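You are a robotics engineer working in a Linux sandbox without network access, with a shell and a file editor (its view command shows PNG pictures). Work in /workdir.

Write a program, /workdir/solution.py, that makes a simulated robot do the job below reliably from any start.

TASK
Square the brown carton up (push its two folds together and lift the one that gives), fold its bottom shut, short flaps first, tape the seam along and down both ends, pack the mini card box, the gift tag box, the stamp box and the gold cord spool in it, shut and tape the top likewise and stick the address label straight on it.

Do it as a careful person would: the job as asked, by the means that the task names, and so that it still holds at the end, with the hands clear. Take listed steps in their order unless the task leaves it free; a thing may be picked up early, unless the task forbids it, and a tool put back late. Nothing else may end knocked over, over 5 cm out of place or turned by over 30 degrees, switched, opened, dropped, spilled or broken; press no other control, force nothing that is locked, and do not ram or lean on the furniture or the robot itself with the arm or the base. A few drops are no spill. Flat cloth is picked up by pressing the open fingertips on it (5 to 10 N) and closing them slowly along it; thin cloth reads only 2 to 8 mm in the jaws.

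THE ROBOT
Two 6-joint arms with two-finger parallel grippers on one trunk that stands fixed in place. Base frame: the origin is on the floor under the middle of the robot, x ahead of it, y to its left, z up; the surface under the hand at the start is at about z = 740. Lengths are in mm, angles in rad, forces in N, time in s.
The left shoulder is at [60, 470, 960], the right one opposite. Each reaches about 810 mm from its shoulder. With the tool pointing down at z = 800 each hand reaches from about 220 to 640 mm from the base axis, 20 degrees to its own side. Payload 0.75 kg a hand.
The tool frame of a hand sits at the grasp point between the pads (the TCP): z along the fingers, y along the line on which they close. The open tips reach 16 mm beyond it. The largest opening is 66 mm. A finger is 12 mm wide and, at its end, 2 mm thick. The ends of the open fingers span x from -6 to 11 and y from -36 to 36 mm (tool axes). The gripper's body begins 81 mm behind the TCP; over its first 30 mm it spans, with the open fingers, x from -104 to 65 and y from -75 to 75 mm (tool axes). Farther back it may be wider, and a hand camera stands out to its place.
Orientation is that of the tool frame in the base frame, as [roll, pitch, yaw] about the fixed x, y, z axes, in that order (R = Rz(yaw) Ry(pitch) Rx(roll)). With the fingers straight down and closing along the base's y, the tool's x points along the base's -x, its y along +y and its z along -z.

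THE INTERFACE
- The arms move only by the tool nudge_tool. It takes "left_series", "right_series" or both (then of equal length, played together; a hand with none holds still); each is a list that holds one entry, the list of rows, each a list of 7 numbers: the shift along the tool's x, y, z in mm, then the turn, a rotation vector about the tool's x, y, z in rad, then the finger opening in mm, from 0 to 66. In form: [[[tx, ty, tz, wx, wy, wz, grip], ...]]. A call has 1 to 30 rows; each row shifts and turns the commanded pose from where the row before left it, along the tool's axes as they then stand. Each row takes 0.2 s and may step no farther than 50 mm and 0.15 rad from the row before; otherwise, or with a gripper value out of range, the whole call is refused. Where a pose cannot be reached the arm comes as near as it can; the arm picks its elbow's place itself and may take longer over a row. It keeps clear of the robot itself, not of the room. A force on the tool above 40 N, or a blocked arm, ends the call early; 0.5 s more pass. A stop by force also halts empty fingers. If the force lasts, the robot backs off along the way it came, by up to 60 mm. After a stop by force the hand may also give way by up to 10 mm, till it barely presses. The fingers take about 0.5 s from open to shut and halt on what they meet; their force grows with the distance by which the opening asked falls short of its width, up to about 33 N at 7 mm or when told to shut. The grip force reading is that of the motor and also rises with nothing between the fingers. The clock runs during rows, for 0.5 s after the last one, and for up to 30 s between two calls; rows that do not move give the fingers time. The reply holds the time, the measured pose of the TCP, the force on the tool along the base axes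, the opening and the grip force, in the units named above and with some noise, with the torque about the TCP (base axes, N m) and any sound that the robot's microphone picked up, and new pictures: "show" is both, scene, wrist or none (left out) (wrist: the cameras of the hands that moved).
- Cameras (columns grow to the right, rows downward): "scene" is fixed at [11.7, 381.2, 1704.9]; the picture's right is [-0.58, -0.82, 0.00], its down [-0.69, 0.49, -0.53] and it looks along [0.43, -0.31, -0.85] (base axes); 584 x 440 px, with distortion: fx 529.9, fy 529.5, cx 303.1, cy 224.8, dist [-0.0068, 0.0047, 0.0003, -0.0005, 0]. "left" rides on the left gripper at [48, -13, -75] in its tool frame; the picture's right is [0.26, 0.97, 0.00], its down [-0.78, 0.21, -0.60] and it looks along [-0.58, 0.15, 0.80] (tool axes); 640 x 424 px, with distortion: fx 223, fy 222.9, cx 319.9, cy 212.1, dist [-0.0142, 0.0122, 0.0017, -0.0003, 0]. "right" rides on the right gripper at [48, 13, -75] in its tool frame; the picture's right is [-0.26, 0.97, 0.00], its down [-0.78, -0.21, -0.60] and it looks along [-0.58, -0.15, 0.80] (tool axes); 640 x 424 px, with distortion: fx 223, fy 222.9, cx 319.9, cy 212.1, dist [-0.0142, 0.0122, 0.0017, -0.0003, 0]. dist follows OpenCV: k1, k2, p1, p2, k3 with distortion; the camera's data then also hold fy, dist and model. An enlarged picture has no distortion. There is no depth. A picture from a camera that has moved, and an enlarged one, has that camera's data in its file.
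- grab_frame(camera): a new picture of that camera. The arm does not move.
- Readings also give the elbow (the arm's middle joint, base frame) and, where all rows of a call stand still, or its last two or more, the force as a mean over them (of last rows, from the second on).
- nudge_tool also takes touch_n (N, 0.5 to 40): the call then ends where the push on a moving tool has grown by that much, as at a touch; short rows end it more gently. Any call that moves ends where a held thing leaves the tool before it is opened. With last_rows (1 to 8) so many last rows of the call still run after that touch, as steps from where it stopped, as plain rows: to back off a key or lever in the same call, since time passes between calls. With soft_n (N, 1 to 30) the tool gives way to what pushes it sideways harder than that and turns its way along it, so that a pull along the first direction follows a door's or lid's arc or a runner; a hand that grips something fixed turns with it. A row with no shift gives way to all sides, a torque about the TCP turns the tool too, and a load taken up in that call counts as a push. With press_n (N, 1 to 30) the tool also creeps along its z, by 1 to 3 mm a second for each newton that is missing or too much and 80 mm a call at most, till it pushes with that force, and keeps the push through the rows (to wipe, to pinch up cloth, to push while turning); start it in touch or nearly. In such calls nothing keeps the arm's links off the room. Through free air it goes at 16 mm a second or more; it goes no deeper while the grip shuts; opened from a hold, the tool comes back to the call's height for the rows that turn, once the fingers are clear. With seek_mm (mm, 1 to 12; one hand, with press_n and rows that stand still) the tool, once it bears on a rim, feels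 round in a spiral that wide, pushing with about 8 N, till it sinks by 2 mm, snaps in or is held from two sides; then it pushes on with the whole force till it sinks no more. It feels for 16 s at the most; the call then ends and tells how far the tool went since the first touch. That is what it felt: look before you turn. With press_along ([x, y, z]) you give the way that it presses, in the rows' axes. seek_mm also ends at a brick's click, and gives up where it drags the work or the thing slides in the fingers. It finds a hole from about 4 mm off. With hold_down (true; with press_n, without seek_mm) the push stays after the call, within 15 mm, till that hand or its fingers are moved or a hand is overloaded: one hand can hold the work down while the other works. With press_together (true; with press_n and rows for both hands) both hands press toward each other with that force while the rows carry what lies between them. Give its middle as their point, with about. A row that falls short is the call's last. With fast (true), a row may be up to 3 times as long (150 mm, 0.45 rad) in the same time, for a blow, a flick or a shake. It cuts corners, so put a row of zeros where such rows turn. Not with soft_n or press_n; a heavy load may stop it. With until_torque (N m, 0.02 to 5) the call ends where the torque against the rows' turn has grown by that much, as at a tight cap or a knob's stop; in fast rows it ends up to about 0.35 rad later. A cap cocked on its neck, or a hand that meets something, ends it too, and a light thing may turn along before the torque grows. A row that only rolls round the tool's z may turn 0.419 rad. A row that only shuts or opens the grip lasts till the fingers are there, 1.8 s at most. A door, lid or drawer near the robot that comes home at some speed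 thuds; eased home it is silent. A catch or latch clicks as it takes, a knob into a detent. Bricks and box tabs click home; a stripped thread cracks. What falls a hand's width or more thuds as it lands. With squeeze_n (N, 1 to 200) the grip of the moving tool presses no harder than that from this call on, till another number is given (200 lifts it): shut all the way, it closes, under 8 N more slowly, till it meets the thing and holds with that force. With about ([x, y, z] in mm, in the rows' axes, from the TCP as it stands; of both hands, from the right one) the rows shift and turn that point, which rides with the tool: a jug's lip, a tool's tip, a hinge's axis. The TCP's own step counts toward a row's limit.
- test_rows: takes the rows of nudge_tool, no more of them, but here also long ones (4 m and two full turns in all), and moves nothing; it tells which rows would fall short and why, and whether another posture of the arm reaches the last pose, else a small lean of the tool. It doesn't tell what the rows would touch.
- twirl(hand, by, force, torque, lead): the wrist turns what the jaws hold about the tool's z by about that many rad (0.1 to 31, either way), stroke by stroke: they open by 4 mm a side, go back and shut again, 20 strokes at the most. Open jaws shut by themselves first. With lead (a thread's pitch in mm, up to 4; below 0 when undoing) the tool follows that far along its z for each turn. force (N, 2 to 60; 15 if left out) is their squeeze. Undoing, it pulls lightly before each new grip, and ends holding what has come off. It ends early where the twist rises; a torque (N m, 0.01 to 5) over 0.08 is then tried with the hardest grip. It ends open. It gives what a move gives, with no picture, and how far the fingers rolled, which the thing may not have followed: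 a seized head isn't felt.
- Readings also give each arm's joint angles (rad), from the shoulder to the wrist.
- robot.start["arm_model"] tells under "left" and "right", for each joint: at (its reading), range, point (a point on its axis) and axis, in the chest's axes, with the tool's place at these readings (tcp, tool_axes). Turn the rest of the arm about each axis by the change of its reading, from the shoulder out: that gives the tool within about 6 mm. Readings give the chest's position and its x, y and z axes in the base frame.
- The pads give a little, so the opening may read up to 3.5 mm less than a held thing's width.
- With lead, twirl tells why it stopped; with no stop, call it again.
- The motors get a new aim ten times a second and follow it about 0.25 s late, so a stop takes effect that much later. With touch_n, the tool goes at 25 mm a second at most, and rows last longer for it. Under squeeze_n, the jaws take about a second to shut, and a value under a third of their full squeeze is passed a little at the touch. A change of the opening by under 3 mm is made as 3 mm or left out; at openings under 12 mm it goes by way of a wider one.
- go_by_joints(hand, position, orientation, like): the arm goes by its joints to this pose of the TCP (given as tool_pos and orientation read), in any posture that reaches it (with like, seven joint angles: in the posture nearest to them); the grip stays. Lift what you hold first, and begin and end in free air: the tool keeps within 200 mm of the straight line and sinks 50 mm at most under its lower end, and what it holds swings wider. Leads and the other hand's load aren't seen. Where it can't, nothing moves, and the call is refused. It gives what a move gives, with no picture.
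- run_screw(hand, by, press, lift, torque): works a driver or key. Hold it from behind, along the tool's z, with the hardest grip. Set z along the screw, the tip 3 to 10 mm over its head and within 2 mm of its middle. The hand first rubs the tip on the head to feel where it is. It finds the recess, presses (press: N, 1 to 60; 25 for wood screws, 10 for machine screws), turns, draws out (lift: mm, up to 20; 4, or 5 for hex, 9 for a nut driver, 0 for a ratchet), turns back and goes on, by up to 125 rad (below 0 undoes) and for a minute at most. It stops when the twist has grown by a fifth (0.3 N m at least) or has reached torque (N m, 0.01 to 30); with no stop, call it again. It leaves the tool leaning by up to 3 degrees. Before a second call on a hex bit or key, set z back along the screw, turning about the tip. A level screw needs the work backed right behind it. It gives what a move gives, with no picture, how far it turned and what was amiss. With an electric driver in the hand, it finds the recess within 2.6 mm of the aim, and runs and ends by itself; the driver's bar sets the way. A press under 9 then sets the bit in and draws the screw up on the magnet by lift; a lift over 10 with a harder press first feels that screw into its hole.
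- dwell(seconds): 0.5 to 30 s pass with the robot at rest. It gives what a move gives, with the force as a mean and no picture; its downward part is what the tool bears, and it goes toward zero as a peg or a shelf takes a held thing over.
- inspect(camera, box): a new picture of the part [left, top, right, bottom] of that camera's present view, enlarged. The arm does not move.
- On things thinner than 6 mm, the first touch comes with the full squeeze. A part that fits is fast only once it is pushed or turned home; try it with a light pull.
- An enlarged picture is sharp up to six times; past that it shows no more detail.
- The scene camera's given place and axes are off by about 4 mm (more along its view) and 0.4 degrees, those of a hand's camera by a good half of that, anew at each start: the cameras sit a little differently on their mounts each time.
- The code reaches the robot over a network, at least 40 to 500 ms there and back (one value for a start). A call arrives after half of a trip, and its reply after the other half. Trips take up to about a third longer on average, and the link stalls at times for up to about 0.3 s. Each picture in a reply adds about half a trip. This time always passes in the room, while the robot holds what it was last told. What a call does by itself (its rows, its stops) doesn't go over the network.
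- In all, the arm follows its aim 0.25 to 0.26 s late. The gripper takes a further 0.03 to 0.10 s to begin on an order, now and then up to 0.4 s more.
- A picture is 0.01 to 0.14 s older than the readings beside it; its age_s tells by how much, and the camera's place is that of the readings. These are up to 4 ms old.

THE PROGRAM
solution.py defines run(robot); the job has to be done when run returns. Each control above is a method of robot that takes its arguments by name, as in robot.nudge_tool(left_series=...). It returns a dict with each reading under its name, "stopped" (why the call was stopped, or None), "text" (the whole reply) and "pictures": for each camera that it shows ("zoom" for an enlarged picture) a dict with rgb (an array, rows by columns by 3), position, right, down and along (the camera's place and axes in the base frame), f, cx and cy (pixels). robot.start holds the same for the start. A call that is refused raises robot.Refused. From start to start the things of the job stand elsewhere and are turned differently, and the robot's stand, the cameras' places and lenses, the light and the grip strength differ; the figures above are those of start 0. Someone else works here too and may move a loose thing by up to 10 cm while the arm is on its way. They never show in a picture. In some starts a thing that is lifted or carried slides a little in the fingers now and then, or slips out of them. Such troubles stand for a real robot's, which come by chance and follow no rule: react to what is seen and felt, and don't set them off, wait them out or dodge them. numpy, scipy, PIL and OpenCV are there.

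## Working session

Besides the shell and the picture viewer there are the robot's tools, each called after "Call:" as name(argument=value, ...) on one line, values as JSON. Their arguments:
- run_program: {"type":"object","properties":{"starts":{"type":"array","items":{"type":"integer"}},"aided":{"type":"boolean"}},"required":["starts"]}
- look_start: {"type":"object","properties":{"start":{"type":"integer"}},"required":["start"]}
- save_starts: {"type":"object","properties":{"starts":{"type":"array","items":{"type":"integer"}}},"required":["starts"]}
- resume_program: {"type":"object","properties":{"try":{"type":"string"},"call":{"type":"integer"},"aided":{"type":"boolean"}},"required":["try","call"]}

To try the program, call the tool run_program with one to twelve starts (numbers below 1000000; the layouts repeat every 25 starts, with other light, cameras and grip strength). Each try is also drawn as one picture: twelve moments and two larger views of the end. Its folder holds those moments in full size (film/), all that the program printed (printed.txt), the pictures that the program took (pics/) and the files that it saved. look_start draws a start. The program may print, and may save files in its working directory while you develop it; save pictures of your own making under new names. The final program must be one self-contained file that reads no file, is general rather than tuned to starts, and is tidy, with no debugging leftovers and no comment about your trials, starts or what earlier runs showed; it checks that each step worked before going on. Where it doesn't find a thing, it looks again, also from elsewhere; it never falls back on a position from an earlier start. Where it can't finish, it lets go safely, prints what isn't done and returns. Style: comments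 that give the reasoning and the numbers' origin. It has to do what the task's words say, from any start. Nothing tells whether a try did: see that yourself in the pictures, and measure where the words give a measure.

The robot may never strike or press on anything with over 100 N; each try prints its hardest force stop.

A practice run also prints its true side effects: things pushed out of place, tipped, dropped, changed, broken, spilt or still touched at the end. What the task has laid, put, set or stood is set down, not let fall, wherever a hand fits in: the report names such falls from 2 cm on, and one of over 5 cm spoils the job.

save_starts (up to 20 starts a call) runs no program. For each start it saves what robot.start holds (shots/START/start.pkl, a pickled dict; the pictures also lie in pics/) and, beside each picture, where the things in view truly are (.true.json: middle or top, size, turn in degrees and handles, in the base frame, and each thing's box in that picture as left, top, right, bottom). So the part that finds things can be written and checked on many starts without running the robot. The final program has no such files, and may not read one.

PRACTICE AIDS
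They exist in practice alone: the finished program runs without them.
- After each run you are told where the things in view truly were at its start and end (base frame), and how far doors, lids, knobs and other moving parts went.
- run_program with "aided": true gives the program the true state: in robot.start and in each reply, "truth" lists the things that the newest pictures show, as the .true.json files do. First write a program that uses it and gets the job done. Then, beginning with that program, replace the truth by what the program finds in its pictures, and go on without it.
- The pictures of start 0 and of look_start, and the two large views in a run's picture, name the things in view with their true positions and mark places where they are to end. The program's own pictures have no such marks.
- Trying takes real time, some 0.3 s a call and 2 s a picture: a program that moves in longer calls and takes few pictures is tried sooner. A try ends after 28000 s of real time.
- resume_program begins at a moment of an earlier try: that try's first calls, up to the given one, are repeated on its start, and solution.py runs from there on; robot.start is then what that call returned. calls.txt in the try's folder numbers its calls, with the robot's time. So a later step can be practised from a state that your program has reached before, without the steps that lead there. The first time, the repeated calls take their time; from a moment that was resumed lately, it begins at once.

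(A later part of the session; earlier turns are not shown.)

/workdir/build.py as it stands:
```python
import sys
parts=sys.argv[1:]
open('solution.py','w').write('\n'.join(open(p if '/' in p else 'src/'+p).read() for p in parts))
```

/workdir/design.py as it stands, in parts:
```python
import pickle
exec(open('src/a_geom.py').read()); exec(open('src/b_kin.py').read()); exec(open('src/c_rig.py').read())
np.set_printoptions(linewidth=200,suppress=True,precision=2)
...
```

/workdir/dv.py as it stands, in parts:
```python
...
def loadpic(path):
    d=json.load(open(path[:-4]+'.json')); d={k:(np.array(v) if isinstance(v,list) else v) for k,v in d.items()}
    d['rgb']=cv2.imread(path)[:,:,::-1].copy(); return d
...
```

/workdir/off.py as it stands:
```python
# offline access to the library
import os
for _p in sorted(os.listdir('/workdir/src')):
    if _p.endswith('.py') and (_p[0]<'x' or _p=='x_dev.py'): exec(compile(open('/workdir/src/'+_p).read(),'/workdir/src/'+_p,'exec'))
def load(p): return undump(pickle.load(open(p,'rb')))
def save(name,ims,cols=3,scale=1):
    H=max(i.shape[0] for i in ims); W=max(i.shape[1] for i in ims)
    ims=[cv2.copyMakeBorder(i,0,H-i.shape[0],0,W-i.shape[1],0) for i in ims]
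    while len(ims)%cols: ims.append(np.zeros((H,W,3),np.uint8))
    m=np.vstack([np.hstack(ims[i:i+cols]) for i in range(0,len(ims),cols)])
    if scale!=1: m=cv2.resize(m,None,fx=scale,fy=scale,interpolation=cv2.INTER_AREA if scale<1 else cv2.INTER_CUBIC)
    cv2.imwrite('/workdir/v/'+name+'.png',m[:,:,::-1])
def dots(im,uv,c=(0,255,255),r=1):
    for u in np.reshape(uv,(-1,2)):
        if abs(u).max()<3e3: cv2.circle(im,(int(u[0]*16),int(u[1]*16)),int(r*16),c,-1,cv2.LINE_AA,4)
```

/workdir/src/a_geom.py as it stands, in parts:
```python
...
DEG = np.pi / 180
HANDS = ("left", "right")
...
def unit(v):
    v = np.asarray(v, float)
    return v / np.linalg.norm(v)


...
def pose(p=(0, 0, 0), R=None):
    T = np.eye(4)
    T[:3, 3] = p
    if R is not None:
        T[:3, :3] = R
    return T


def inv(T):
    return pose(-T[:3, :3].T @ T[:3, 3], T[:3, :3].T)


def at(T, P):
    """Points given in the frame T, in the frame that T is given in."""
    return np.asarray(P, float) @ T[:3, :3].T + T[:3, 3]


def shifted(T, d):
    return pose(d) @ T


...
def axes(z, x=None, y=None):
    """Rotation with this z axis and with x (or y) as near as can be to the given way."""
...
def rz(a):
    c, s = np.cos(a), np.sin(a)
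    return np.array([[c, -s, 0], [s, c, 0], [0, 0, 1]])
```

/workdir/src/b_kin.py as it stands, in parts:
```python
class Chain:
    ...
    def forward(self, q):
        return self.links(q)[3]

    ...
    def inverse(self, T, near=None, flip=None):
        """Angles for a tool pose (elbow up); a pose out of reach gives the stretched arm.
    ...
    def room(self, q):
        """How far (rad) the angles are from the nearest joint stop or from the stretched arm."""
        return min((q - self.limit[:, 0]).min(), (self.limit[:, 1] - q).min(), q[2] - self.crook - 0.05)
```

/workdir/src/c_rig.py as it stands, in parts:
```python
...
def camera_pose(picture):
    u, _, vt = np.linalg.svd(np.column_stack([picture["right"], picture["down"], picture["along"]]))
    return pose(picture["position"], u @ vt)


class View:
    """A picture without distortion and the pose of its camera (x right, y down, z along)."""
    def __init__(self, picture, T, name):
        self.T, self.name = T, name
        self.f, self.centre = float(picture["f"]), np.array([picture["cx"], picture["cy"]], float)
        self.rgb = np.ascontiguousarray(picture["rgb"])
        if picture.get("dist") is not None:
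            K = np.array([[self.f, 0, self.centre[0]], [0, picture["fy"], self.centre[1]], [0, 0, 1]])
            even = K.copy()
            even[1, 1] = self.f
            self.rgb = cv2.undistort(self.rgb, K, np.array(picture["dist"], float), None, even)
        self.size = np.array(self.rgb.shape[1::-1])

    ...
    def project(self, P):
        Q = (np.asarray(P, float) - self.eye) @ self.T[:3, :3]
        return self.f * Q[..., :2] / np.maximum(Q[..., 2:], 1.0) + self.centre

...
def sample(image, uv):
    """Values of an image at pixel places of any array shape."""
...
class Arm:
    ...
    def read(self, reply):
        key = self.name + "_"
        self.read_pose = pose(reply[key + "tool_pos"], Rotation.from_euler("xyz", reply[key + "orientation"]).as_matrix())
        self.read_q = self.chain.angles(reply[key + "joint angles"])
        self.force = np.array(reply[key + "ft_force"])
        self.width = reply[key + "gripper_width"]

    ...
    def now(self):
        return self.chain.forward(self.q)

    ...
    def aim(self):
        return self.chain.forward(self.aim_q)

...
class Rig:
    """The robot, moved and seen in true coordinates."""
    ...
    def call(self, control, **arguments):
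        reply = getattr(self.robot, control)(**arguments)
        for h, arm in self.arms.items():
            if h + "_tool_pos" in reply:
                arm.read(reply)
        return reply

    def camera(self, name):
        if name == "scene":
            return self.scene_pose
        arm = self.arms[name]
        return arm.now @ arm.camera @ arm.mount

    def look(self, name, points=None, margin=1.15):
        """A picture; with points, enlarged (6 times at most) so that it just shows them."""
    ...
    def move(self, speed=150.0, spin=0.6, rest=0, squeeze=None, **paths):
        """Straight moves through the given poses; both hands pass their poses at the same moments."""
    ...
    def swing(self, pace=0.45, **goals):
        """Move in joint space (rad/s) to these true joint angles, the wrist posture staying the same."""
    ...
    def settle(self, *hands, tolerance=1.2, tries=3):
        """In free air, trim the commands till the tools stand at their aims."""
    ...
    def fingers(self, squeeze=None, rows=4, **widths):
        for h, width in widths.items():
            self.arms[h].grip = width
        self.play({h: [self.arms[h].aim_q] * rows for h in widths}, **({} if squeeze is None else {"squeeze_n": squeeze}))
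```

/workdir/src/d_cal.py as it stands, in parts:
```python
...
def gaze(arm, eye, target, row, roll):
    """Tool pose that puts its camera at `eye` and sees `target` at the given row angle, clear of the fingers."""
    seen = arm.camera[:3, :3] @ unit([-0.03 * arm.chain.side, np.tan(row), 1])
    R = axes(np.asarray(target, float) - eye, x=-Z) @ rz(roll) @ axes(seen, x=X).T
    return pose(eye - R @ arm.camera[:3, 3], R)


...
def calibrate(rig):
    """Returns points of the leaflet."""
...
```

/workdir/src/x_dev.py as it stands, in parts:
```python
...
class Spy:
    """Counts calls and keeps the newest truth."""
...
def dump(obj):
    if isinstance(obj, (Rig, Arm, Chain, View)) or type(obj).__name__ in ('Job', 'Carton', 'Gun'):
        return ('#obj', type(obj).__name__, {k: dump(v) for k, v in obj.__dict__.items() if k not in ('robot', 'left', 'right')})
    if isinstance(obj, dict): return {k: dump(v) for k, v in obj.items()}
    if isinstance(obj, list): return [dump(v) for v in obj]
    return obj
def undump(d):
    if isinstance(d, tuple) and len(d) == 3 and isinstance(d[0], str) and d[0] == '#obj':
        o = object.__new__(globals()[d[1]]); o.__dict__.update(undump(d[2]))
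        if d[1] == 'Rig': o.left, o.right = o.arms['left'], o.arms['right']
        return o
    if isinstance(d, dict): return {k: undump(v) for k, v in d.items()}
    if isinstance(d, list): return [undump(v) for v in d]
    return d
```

View /workdir/v/a.png

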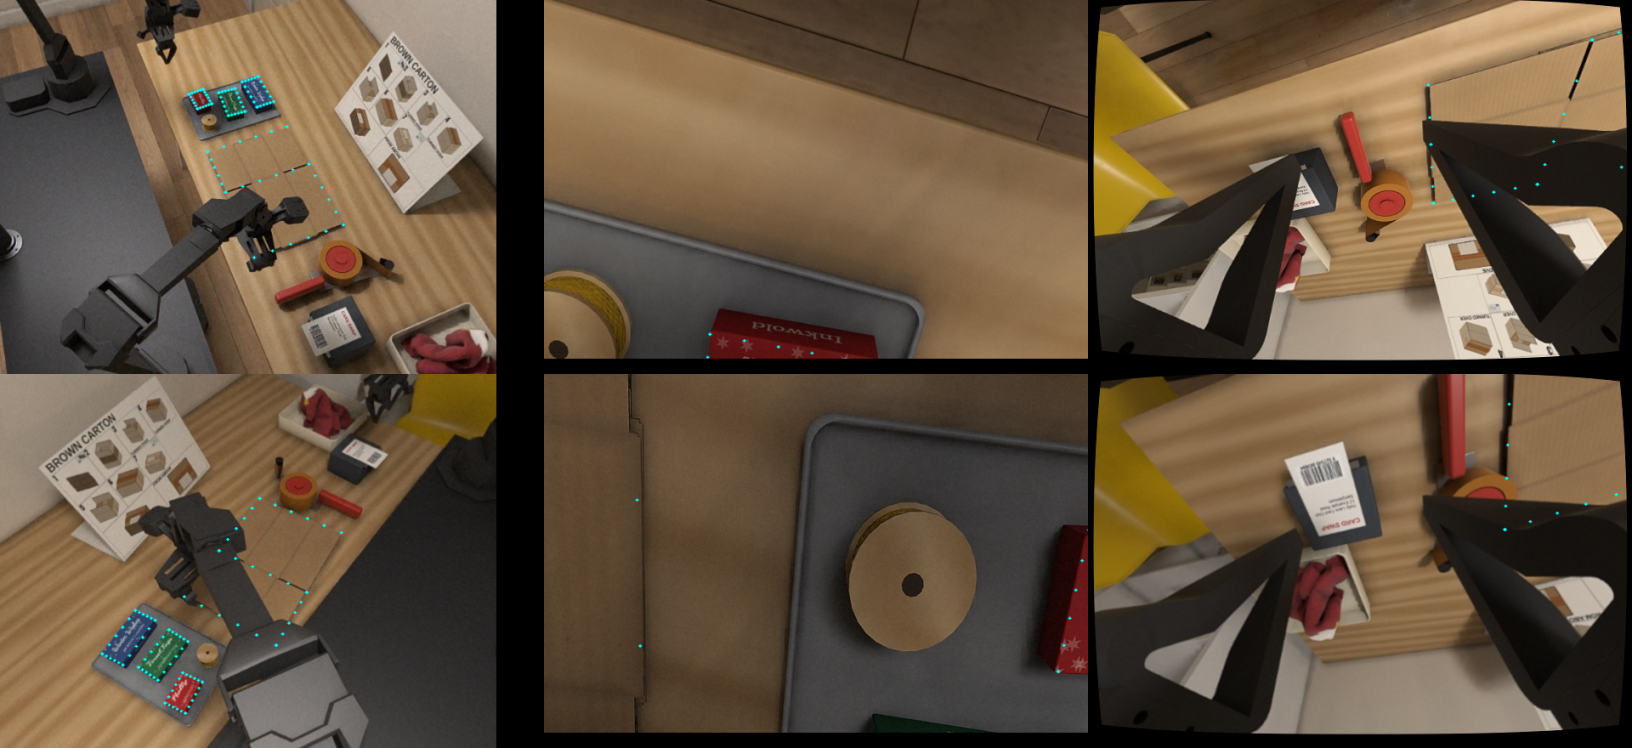

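```bash
cd /workdir; python3 - <<'EOF'
s=open('src/c_rig.py').read()
s=s.replace('''np.array([picture["cx"], picture["cy"]], float)
''','''np.array([picture["cx"], picture["cy"]]) - 0.5   # counted from pixel middles
''')
s=s.replace('''            self.rgb = cv2.undistort(self.rgb, K, np.array(picture["dist"], float), None, even)
''','''            maps = cv2.initUndistortRectifyMap(K, np.array(picture["dist"], float), None, even, self.rgb.shape[1::-1], cv2.CV_32FC1)
            self.rgb = cv2.remap(self.rgb, *maps, cv2.INTER_CUBIC, borderMode=cv2.BORDER_REPLICATE)
''')
open('src/c_rig.py','w').write(s)
EOF
cat >> src/x_dev.py <<'EOF'

def checkpoint(job, name):
    """Save the state so that a later run can resume here."""
    n = job.rig.robot.n
    pickle.dump(dump(dict(job=job, n=n, truth=job.rig.robot.truth)), open('ck_%s.pkl' % name, 'wb'))
    print('== checkpoint %s at call %d, t=%.1f' % (name, n, job.rig.robot.t))
def restore(robot, run, name):
    d = undump(pickle.load(open('/workdir/runs/%s/ck_%s.pkl' % (run, name), 'rb')))
    job = d['job']; job.rig.robot = Spy(robot, d['n']); job.rig.robot.truth = d['truth'] | job.rig.robot.truth
    for h, a in job.rig.arms.items():
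        was = a.read_q; a.read(robot.start)
        if np.abs(was - a.read_q).max() > 0.01: print('!! resume mismatch', h, was, a.read_q)
    return job
def keep(name, obj): pickle.dump(dump(obj), open(name + '.pkl', 'wb'))
EOF
cat > src/x_main.py <<'EOF'
class Job: pass
def run(robot):
    job=Job(); rig=job.rig=Rig(Spy(robot)); job.leaflet=calibrate(rig)
    down=axes(-Z,x=-X)
    def go(**k): rig.swing(**{h:rig.arms[h].chain.inverse(T,flip=False) for h,T in k.items()}); rig.settle(*k)
    home={h:pose([330,rig.arms[h].chain.side*450,1050],down) for h in HANDS}
    go(**home); rig.look('scene')
    checkpoint(job,'cal')
    out=[]
    R=rig.right; L=rig.left
    # gun
    g=np.array([523,-345,769.])
    for eye,tgt,row,roll in [((500,-345,1080),g,-30,0),((590,-380,950),g+[120,-40,0],-30,0),((600,-200,900),g+[110,-40,0],-30,0),((400,-200,900),g+[-40,0,0],-30,0)]:
        eye=np.array(eye,float); d=unit(tgt-eye)
        seen=R.camera[:3,:3]@unit([0.03,np.tan(row*DEG),1]); Rm=axes(d,x=-X if abs(d[2])>0.8 else Z)@axes(seen,x=X).T
        T=pose(eye-Rm@R.camera[:3,3],Rm); q=R.chain.inverse(T,flip=False); print(T[:3,3],q,R.chain.room(q))
        if R.chain.room(q)<0: continue
        go(right=shifted(T,[0,0,60])); go(right=T)
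        out.append(('gun',rig.look('right',tgt+np.array([[1,1,0],[-1,1,0],[1,-1,0],[-1,-1,0]])*(150 if tgt is g else 60))))
        go(right=shifted(T,[0,0,60]))
    go(**home)
    # gripper
    for yaw,w in [(0,66),(90,66),(180,66),(180,0)]:
        T=pose([380,-130,930],rz(yaw*DEG-np.pi/2)@down); 
        go(right=T,left=gaze(L,np.array([380,230,1010.]),T[:3,3]+[0,0,80],-30*DEG,0))
        if w!=66: rig.fingers(right=w)
        out.append(('grip',rig.look('left',at(T,[[x,y,z] for x in(-110,110) for y in (-80,80) for z in(16,-180)]),1.0),R.now))
    keep('out',out)
EOF
python3 build.py a_geom.py b_kin.py c_rig.py d_cal.py x_dev.py x_main.py
```

```text
(no output)
```

Call:
run_program(starts=[10], aided=true)

```text
start 10: the program crashed; ended at 122 s after 88 calls; force stops 0; side effects: none; picture: runs/008_start10/film.png
truly, at the start (base frame, mm): brown carton middle [498.0, 40.0, 742.0], turned -90.0 degrees; mini card box middle [588.0, 295.0, 761.0], turned -88.0 degrees; brown carton inside top [453.0, 40.0, 823.0], turned -90.0 degrees; gift tag box middle [498.0, 290.0, 758.0], turned -93.0 degrees; stamp box middle [410.0, 338.0, 759.0], turned -86.0 degrees; gold cord spool middle [410.0, 243.0, 761.0], turned 90.0 degrees; address label middle [447.0, -495.0, 815.0], turned -90.0 degrees; goods tray middle [498.0, 295.0, 745.0], turned -90.0 degrees; brown carton back bottom flap middle [407.0, -120.0, 751.0], turned to 0.0 degrees (shut 90.0, open 0.0); brown carton right bottom flap middle [411.0, -150.0, 745.0], turned to -0.0 degrees (shut 90.0, open 0.0); brown carton front bottom flap middle [407.0, 40.0, 742.0], turned to 0.0 degrees (shut 90.0, open 0.0); brown carton left bottom flap middle [411.0, 70.0, 748.0],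 turned to 0.0 degrees (shut 90.0, open 0.0); brown carton back wall middle [498.0, -120.0, 751.0], turned to 178.0 degrees (shut 90.0, open 0.0); brown carton right wall middle [498.0, -150.0, 745.0], turned to 2.0 degrees (shut 90.0, open 0.0); brown carton left wall middle [498.0, 70.0, 748.0], turned to 2.0 degrees (shut 90.0, open 0.0); brown carton back top flap middle [589.0, -120.0, 751.0], turned to 0.0 degrees (shut 90.0, open 0.0)
truly, at the end (base frame, mm): brown carton middle [498.0, 40.0, 742.0], turned -90.0 degrees; mini card box middle [588.0, 295.0, 761.0], turned -88.0 degrees; brown carton inside top [453.0, 40.0, 823.0], turned -90.0 degrees; gift tag box middle [498.0, 290.0, 758.0], turned -93.0 degrees; stamp box middle [410.0, 338.0, 759.0], turned -86.0 degrees; gold cord spool middle [410.0, 243.0, 761.0], turned 90.0 degrees; address label middle [447.0, -495.0, 815.0], turned -90.0 degrees; brown carton back bottom flap middle [407.0, -120.0, 751.0], turned to 0.0 degrees (shut 90.0, open 0.0); brown carton right bottom flap middle [411.0, -150.0, 745.0], turned to -0.0 degrees (shut 90.0, open 0.0); brown carton back wall middle [498.0, -120.0, 751.0], turned to 178.0 degrees (shut 90.0, open 0.0); brown carton right wall middle [498.0, -150.0, 745.0], turned to 2.0 degrees (shut 90.0, open 0.0); brown carton front bottom flap middle [407.0, 40.0, 742.0], turned to 0.0 degrees (shut 90.0, open 0.0); brown carton left bottom flap middle [411.0, 70.0, 748.0], turned to 0.0 degrees (shut 90.0, open 0.0); brown carton back top flap middle [589.0, -120.0, 751.0], turned to 0.0 degrees (shut 90.0, open 0.0); brown carton right top flap middle [585.0, -150.0, 745.0], turned to -0.0 degrees (shut 90.0, open 0.0); brown carton left wall middle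 [498.0, 70.0, 748.0], turned to 2.0 degrees (shut 90.0, open 0.0)
truly, parts that move: brown carton back bottom flap turns from 90 (shut) to 0 (open) degrees: 0 at the start, 0 to 0 on the way, 0 at the end; brown carton right bottom flap turns from 90 (shut) to 0 (open) degrees: -0 at the start, -0 to -0 on the way, -0 at the end; brown carton front bottom flap turns from 90 (shut) to 0 (open) degrees: 0 at the start, 0 to 0 on the way, 0 at the end; brown carton left bottom flap turns from 90 (shut) to 0 (open) degrees: 0 at the start, 0 to 0 on the way, 0 at the end; brown carton back wall turns from 90 (shut) to 0 (open) degrees: 178 at the start, 178 to 178 on the way, 178 at the end; brown carton right wall turns from 90 (shut) to 0 (open) degrees: 2 at the start, 2 to 2 on the way, 2 at the end; brown carton left wall turns from 90 (shut) to 0 (open) degrees: 2 at the start, 2 to 2 on the way, 2 at the end; brown carton back top flap turns from 90 (shut) to 0 (open) degrees: 0 at the start, 0 to 0 on the way, 0 at the end
== checkpoint cal at call 31, t=43.1
[ 542.7  -355.94 1003.82] [0.23 0.54 0.98 0.01 1.67 0.23] 0.5303437843855787
[ 647.7  -392.75  884.77] [ 0.15  0.84  0.85 -0.05  1.29  0.15] 0.3847145405422745
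[ 618.46 -241.17  824.43] [ 0.65  1.44  0.2  -1.01  1.96 -1.28] -0.21575099856389346
[ 429.1  -228.81  822.09] [ 0.94  0.81  1.49 -0.9   1.49 -0.76] 0.4141095290829875
Traceback (most recent call last):
  File "solution.py", line 681, in run
    keep('out',out)
    ~~~~^^^^^^^^^^^
  File "solution.py", line 652, in keep
    def keep(name, obj): pickle.dump(dump(obj), open(name + '.pkl', 'wb'))
                         ~~~~~~~~~~~^^^^^^^^^^^^^^^^^^^^^^^^^^^^^^^^^^^^^^
_pickle.PicklingError: Can't pickle <class '<run_path>.View'>: import of module '<run_path>' failed
```

```bash
cd /workdir; sed -i 's/    if isinstance(obj, list): return \[dump(v) for v in obj\]/    if isinstance(obj, (list, tuple)): return type(obj)(dump(v) for v in obj)/; s/    if isinstance(d, list): return \[undump(v) for v in d\]/    if isinstance(d, (list, tuple)): return type(d)(undump(v) for v in d)/' src/x_dev.py
cat >> off.py <<'EOF'
import glob
if 'Job' not in globals():
    class Job: pass
def pic(path,rig,name):
    from dv import loadpic
    p=loadpic(path)
    if name=='scene': return View(p,rig.scene_pose,name)
    a=rig.arms[name]; q=a.chain.inverse(camera_pose(p)@inv(a.camera),flip=False)
    return View(p,a.chain.forward(q+a.offset)@a.camera@a.mount,name)
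def rect(v,T,xr,yr,st=0.5,grid=20):
    """view drawn on the x-y plane of T, with a grid"""
    u,w=np.meshgrid(np.arange(xr[0],xr[1],st),np.arange(yr[1],yr[0],-st)); im=sample(v.rgb,v.project(at(T,np.stack([u,w,0*u],-1)))).copy()
    ov=im.copy()
    for x in range(int(np.ceil(xr[0]/grid))*grid,xr[1],grid):
        c=int((x-xr[0])/st); ov[:,c]=(0,255,255); cv2.putText(im,str(x),(c+1,10),0,0.33,(255,255,255),1)
    for y in range(int(np.ceil((yr[0]+1)/grid))*grid,yr[1]+1,grid):
        c=int((yr[1]-y)/st); ov[c]=(0,255,255); cv2.putText(im,str(y),(1,c-1),0,0.33,(255,255,255),1)
    return cv2.addWeighted(im,0.75,ov,0.25,0)
EOF
ls runs/008_start10/pics/*.png | tail -8; python3 -c "
from off import *
rig=load('runs/008_start10/ck_cal.pkl')['job'].rig
F=sorted(glob.glob('runs/008_start10/pics/*.png'))[-7:]
V=[pic(f,rig,'right' if i<3 else 'left') for i,f in enumerate(F)]
g=lambda im:(255*(im/255.)**0.55).astype('u1')
save('a',[v.rgb for v in V[:3]]+[g(v.rgb) for v in V[3:]],4,0.75)
"
```

```text
runs/008_start10/pics/036_scene.png
runs/008_start10/pics/046_zoom.png
runs/008_start10/pics/060_zoom.png
runs/008_start10/pics/074_zoom.png
runs/008_start10/pics/089_zoom.png
runs/008_start10/pics/095_zoom.png
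runs/008_start10/pics/101_zoom.png
runs/008_start10/pics/105_zoom.png
```

View /workdir/v/a.png

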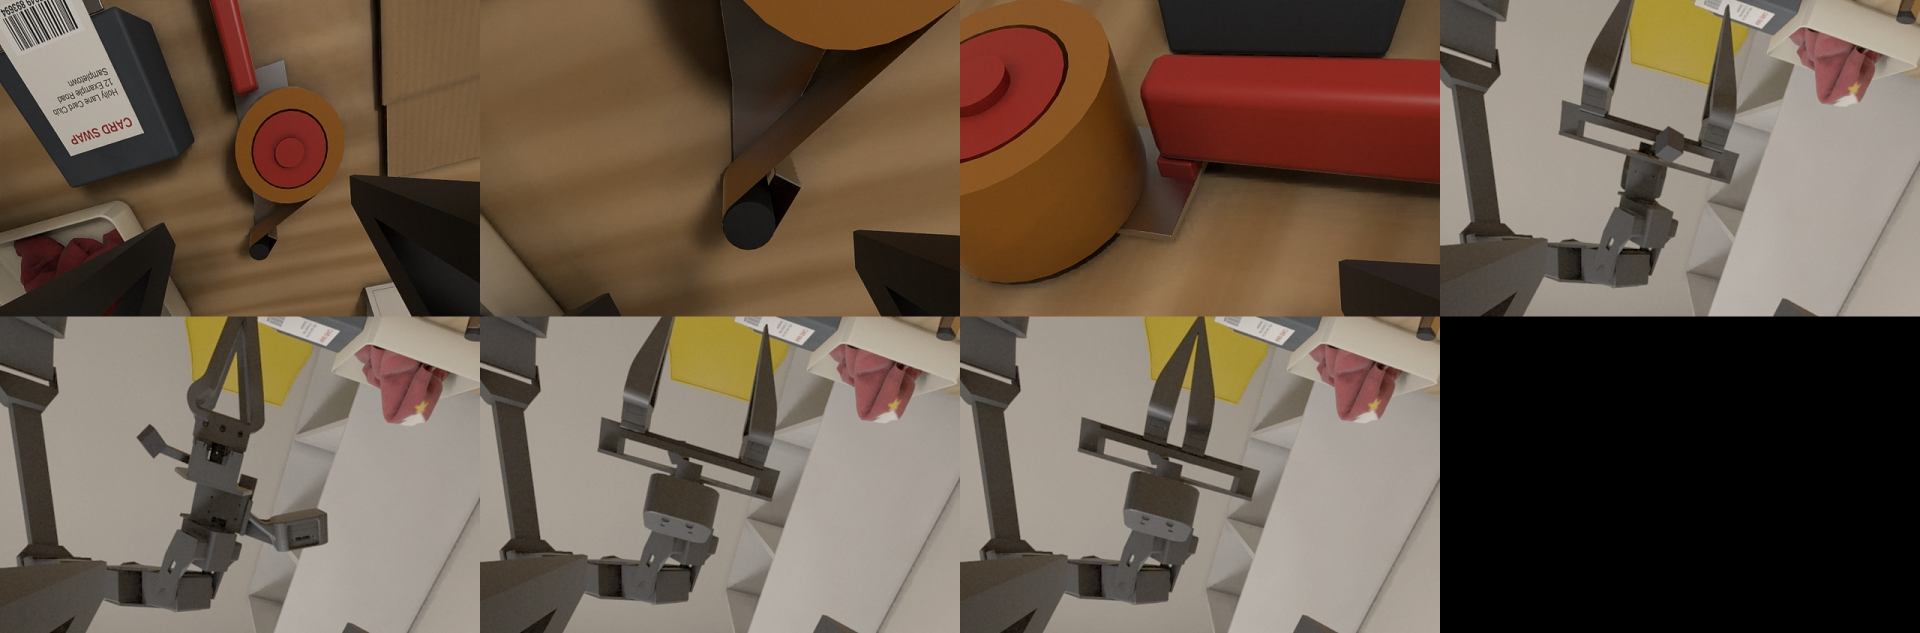

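```bash
cd /workdir; python3 -c "
from off import *
rig=load('runs/008_start10/ck_cal.pkl')['job'].rig
F=sorted(glob.glob('runs/008_start10/pics/*.png'))[-7:]
V=[pic(f,rig,'right' if i<3 else 'left') for i,f in enumerate(F)]
g=lambda im:(255*(im/255.)**0.6).astype('u1')
down=axes(-Z,x=-X)
G=pose([523,-345,740])
a=rect(V[0],G@pose([0,0,55]),(-160,170),(-80,80),0.5); b=rect(V[1],G@pose([0,0,55]),(90,170),(-80,0),0.25,10)
for v in V[3:]: v.rgb=g(v.rgb)
T=lambda yaw:pose([380,-130,930],rz(yaw*DEG-np.pi/2)@down)
c=rect(V[4],T(90)@pose(R=np.column_stack([Z,X,Y])),(-210,30),(-120,90),0.5)
d=rect(V[3],T(0)@pose(R=np.column_stack([Z,Y,-X])),(-210,30),(-105,105),0.5)
e=rect(V[6],T(180)@pose(R=np.column_stack([Z,Y,-X])),(-210,30),(-105,105),0.5)
top=np.hstack([a,b,rect(V[2],G@pose([0,-23,0],np.column_stack([X,Z,-Y])),(-160,70),(-40,120),0.5)])
save('a',[top,np.hstack([c,d,e])],1)
print(V[0].eye-G[:3,3],V[1].eye-G[:3,3],V[2].eye-G[:3,3],at(inv(T(90)),V[4].eye),at(inv(T(0)),V[3].eye))
"
```

```text
[-22.96   3.05 338.88] [ 67.18 -33.59 206.26] [-123.88  143.36  158.66] [  0.55 359.7  -79.62] [359.81  -0.45 -79.62]
```

View /workdir/v/a.png

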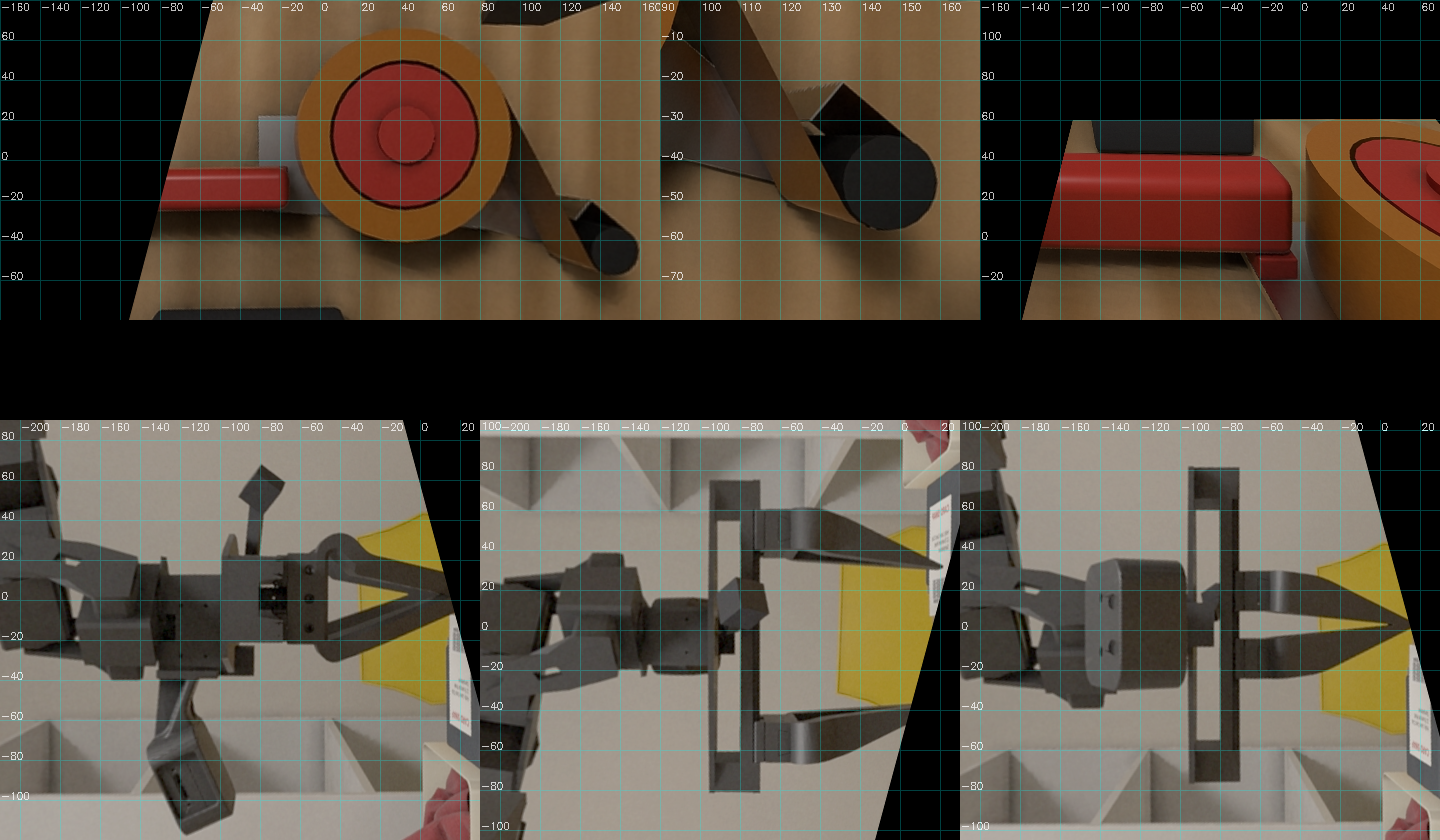

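```bash
cd /workdir
cat >> src/x_dev.py <<'EOF'
def tell(rig, label='', look=True):
    """Print the carton's true state."""
    if look: rig.look('scene')
    T = rig.robot.fresh; s = label + ' [%d]' % rig.robot.n
    if 'brown carton' in T: c = T['brown carton']; s += ' C %s yaw %s tilt %s' % (c['centre'], c['yaw'], c['tilt'])
    if 'brown carton inside' in T: s += ' in %s' % T['brown carton inside']['top']
    for n, t in sorted(T.items()):
        if 'now' in t: s += ' %s=%d' % (''.join(w[0] if w not in ('back',) else 'K' for w in n.split()[2:]), t['now'])
    for h, a in rig.arms.items(): s += ' |%s d%s F%s w%.0f' % (h[0], np.round(a.now[:3, 3] - a.aim[:3, 3]), np.round(a.force), a.width)
    print(s)
def gun_truth(rig):
    t = rig.robot.fresh.get('red tape gun'); return t and {k: t[k] for k in ('centre', 'yaw', 'tilt', 'handles') if k in t}
EOF
cat > src/x_main.py <<'EOF'
class Job: pass
def tip(p,z,x=None,y=None):
    R=axes(z,x=x,y=y); return pose(np.array(p,float)-16*R[:,2],R)
def run(robot):
    job=restore(robot,'008_start10','cal'); rig=job.rig
    def go(**k): rig.swing(**{h:rig.arms[h].chain.inverse(T,flip=False) for h,T in k.items()}); rig.settle(*k)
    C=pose([498,40,740],rz(-90*DEG))
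    rig.left.grip=rig.right.grip=0
    zl=unit([0.3,-0.45,-1]); zr=unit([0.3,0.35,-1])
    L=lambda x,z,zz=zl:tip(at(C,[x,-10,z]),zz,x=-X)
    R=lambda x,z,zz=zr:tip(at(C,[x,-25,z]),zz,x=-X)
    go(left=L(-125,80),right=R(283,80))
    rig.move(left=L(-122,12),right=R(283,12)); rig.settle(*HANDS); tell(rig,'near')
    rig.move(left=L(-122,1),right=R(283,2),speed=30,rest=2); tell(rig,'down')
    rig.move(left=L(-108,1),right=R(268,2),speed=20,rest=2); tell(rig,'pushed')
    rig.look('scene',at(C,[[240,-80,0],[300,30,30]]))
    checkpoint(job,'pushed')
    arc=lambda th,r=156:(112+r*np.cos(th*DEG),2+r*np.sin(th*DEG))
    for th in (10,25,45,60):
        f=min(th/60,1)
        rig.move(right=R(*arc(th),unit([0.3,0.35+f*0.9,-1])),left=L(-108,1,unit([0.3,-0.45-0.3*f,-1])),speed=40,rest=1); tell(rig,'th%d'%th)
    checkpoint(job,'up60')
    rig.move(right=shifted(rig.right.aim,[0,-60,30]),speed=40); tell(rig,'free')
    rig.call('dwell',seconds=10); tell(rig,'later')
EOF
python3 build.py a_geom.py b_kin.py c_rig.py d_cal.py x_dev.py x_main.py
```

```text
(no output)
```

Call:
resume_program(try="008_start10", call=31, aided=true)

```text
start 10: the program ran to its end; ended at 79 s after 26 calls; force stops 0; side effects: none; picture: runs/009_start10/film.png
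truly, at the start (base frame, mm): brown carton middle [498.0, 40.0, 742.0], turned -90.0 degrees; mini card box middle [588.0, 295.0, 761.0], turned -88.0 degrees; brown carton inside top [453.0, 40.0, 823.0], turned -90.0 degrees; gift tag box middle [498.0, 290.0, 758.0], turned -93.0 degrees; stamp box middle [410.0, 338.0, 759.0], turned -86.0 degrees; gold cord spool middle [410.0, 243.0, 761.0], turned 90.0 degrees; address label middle [447.0, -495.0, 815.0], turned -90.0 degrees; goods tray middle [498.0, 295.0, 745.0], turned -90.0 degrees; brown carton back bottom flap middle [407.0, -120.0, 751.0], turned to 0.0 degrees (shut 90.0, open 0.0); brown carton right bottom flap middle [411.0, -150.0, 745.0], turned to -0.0 degrees (shut 90.0, open 0.0); brown carton front bottom flap middle [407.0, 40.0, 742.0], turned to 0.0 degrees (shut 90.0, open 0.0); brown carton left bottom flap middle [411.0, 70.0, 748.0], turned to 0.0 degrees (shut 90.0, open 0.0); brown carton back wall middle [498.0, -120.0, 751.0], turned to 178.0 degrees (shut 90.0, open 0.0); brown carton right wall middle [498.0, -150.0, 745.0], turned to 2.0 degrees (shut 90.0, open 0.0); brown carton left wall middle [498.0, 70.0, 748.0], turned to 2.0 degrees (shut 90.0, open 0.0); brown carton back top flap middle [589.0, -120.0, 751.0], turned to 0.0 degrees (shut 90.0, open 0.0)
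truly, at the end (base frame, mm): brown carton middle [500.0, 39.0, 742.0], turned -89.0 degrees; mini card box middle [588.0, 295.0, 761.0], turned -88.0 degrees; brown carton inside top [456.0, 39.0, 824.0], turned -89.0 degrees; gift tag box middle [499.0, 290.0, 758.0], turned -93.0 degrees; stamp box middle [410.0, 338.0, 759.0], turned -86.0 degrees; gold cord spool middle [410.0, 243.0, 761.0], turned 90.0 degrees; address label middle [447.0, -495.0, 815.0], turned -90.0 degrees; brown carton left wall middle [500.0, 70.0, 748.0], turned to 2.0 degrees (shut 90.0, open 0.0); brown carton left bottom flap middle [413.0, 69.0, 748.0], turned to 0.4 degrees (shut 90.0, open 0.0); goods tray middle [498.0, 295.0, 745.0], turned -90.0 degrees; brown carton left top flap middle [587.0, 71.0, 748.0], turned to 0.4 degrees (shut 90.0, open 0.0); brown carton front bottom flap middle [409.0, 38.0, 742.0], turned to -0.0 degrees (shut 90.0, open 0.0); brown carton front top flap middle [592.0, 40.0, 742.0], turned to -0.0 degrees (shut 90.0, open 0.0); brown carton right wall middle [503.0, -151.0, 745.0], turned to 2.0 degrees (shut 90.0, open 0.0); brown carton right bottom flap middle [415.0, -152.0, 745.0], turned to -0.0 degrees (shut 90.0, open 0.0); brown carton back wall middle [502.0, -120.0, 751.0], turned to 178.0 degrees (shut 90.0, open 0.0)
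truly, parts that move: brown carton back bottom flap turns from 90 (shut) to 0 (open) degrees: 0 at the start, 0 to 0.4 on the way, 0.4 at the end; brown carton right bottom flap turns from 90 (shut) to 0 (open) degrees: -0 at the start, -0 to -0 on the way, -0 at the end; brown carton front bottom flap turns from 90 (shut) to 0 (open) degrees: 0 at the start, 0 to 0 on the way, -0 at the end; brown carton left bottom flap turns from 90 (shut) to 0 (open) degrees: 0 at the start, 0 to 0.4 on the way, 0.4 at the end; brown carton back wall turns from 90 (shut) to 0 (open) degrees: 178 at the start, 178 to 178 on the way, 178 at the end; brown carton right wall turns from 90 (shut) to 0 (open) degrees: 2 at the start, 2 to 2 on the way, 2 at the end; brown carton left wall turns from 90 (shut) to 0 (open) degrees: 2 at the start, 2 to 2 on the way, 2 at the end; brown carton back top flap turns from 90 (shut) to 0 (open) degrees: 0 at the start, 0 to 0 on the way, 0 at the end
near [40] C [498.0, 40.0, 742.0] yaw -90.0 tilt 0 in [453.0, 40.0, 823.0] Kbf=0 Kw=178 fbf=0 ftf=0 lbf=0 ltf=0 lw=2 |l d[ 1. -0. -0.] F[ 6. -3. -5.] w0 |r d[-2.  0.  0.] F[ 3.  2. -5.] w0
down [42] C [498.0, 40.0, 742.0] yaw -90.0 tilt 0 in [453.0, 40.0, 823.0] Kbf=0 Kw=178 fbf=0 ftf=0 lbf=0 ltf=0 lw=2 |l d[ 1. -1.  0.] F[-5.  3.  5.] w0 |r d[-2.  0. -1.] F[-5. -2.  4.] w0
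pushed [44] C [499.0, 39.0, 742.0] yaw -90.0 tilt 0 in [454.0, 39.0, 823.0] Kbf=0 Kw=178 fbf=0 ftf=0 lbf=0 ltf=0 lw=2 |l d[4. 4. 1.] F[-6.  7.  4.] w0 |r d[ 3. -3.  3.] F[-7. -5.  3.] w0
== checkpoint pushed at call 45, t=58.0
th10 [47] C [499.0, 40.0, 749.0] yaw -90.0 tilt 4 in [455.0, 47.0, 831.0] Kbf=0 Kw=178 fbf=0 lbf=0 ltf=0 lw=2 rbf=0 |l d[5. 4. 1.] F[2. 1. 4.] w0 |r d[ 3. -3.  2.] F[ 7.  2. -6.] w0
th25 [49] C [500.0, 45.0, 762.0] yaw -91.0 tilt 10 in [456.0, 60.0, 842.0] Kbf=0 Kw=178 fbf=0 lbf=0 ltf=0 lw=2 rbf=0 |l d[6. 8. 2.] F[2. 1. 2.] w0 |r d[ 3. -6.  2.] F[ 4. -1. -3.] w0
th45 [51] C [507.0, 59.0, 775.0] yaw -91.0 tilt 18 in [463.0, 84.0, 853.0] Kbf=0 Kw=178 fbf=0 lbf=0 ltf=0 lw=2 rbf=0 rw=2 |l d[14. 19.  1.] F[1. 7. 2.] w0 |r d[  9. -14.   6.] F[-2. -9. -2.] w0
th60 [53] C [513.0, 68.0, 785.0] yaw -89.0 tilt 23 in [468.0, 100.0, 860.0] Kbf=0 Kw=178 fbf=0 lbf=0 ltf=0 lw=2 rbf=0 rw=2 |l d[16. 25.  1.] F[0. 7. 1.] w0 |r d[ 23. -28.  11.] F[ -5. -12.   3.] w0
== checkpoint up60 at call 53, t=65.9
free [55] C [500.0, 39.0, 742.0] yaw -89.0 tilt 0 in [456.0, 39.0, 824.0] Kbf=0 Kw=178 fbf=0 ftf=0 lbf=0 ltf=0 lw=2 rbf=0 |l d[2. 6. 1.] F[-2.  2.  2.] w0 |r d[0. 2. 6.] F[ 6.  2. -4.] w0
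later [57] C [500.0, 39.0, 742.0] yaw -89.0 tilt 0 in [456.0, 39.0, 824.0] Kbf=0 Kw=178 fbf=0 ftf=0 lbf=0 ltf=0 lw=2 rbf=0 |l d[2. 6. 1.] F[-3.  2.  2.] w0 |r d[0. 2. 6.] F[ 5.  2. -3.] w0
```

```bash
cd /workdir && ls && ls runs && wc -l src/*
```

```text
build.py
calfit.py
calmod.py
design.py
dv.py
mont.py
off.py
pics
runs
sagfit.py
sagfit2.py
shots
solution.py
src
start0
v
003_start0
004_start0
005_start10
005_start4
006_start1
006_start2
007_start10
007_start4
008_start10
009_start10
  104 src/a_geom.py
   89 src/b_kin.py
  240 src/c_rig.py
  163 src/d_cal.py
   34 src/x_cal.py
   64 src/x_dev.py
   24 src/x_main.py
   32 src/x_sag.py
  750 total
```

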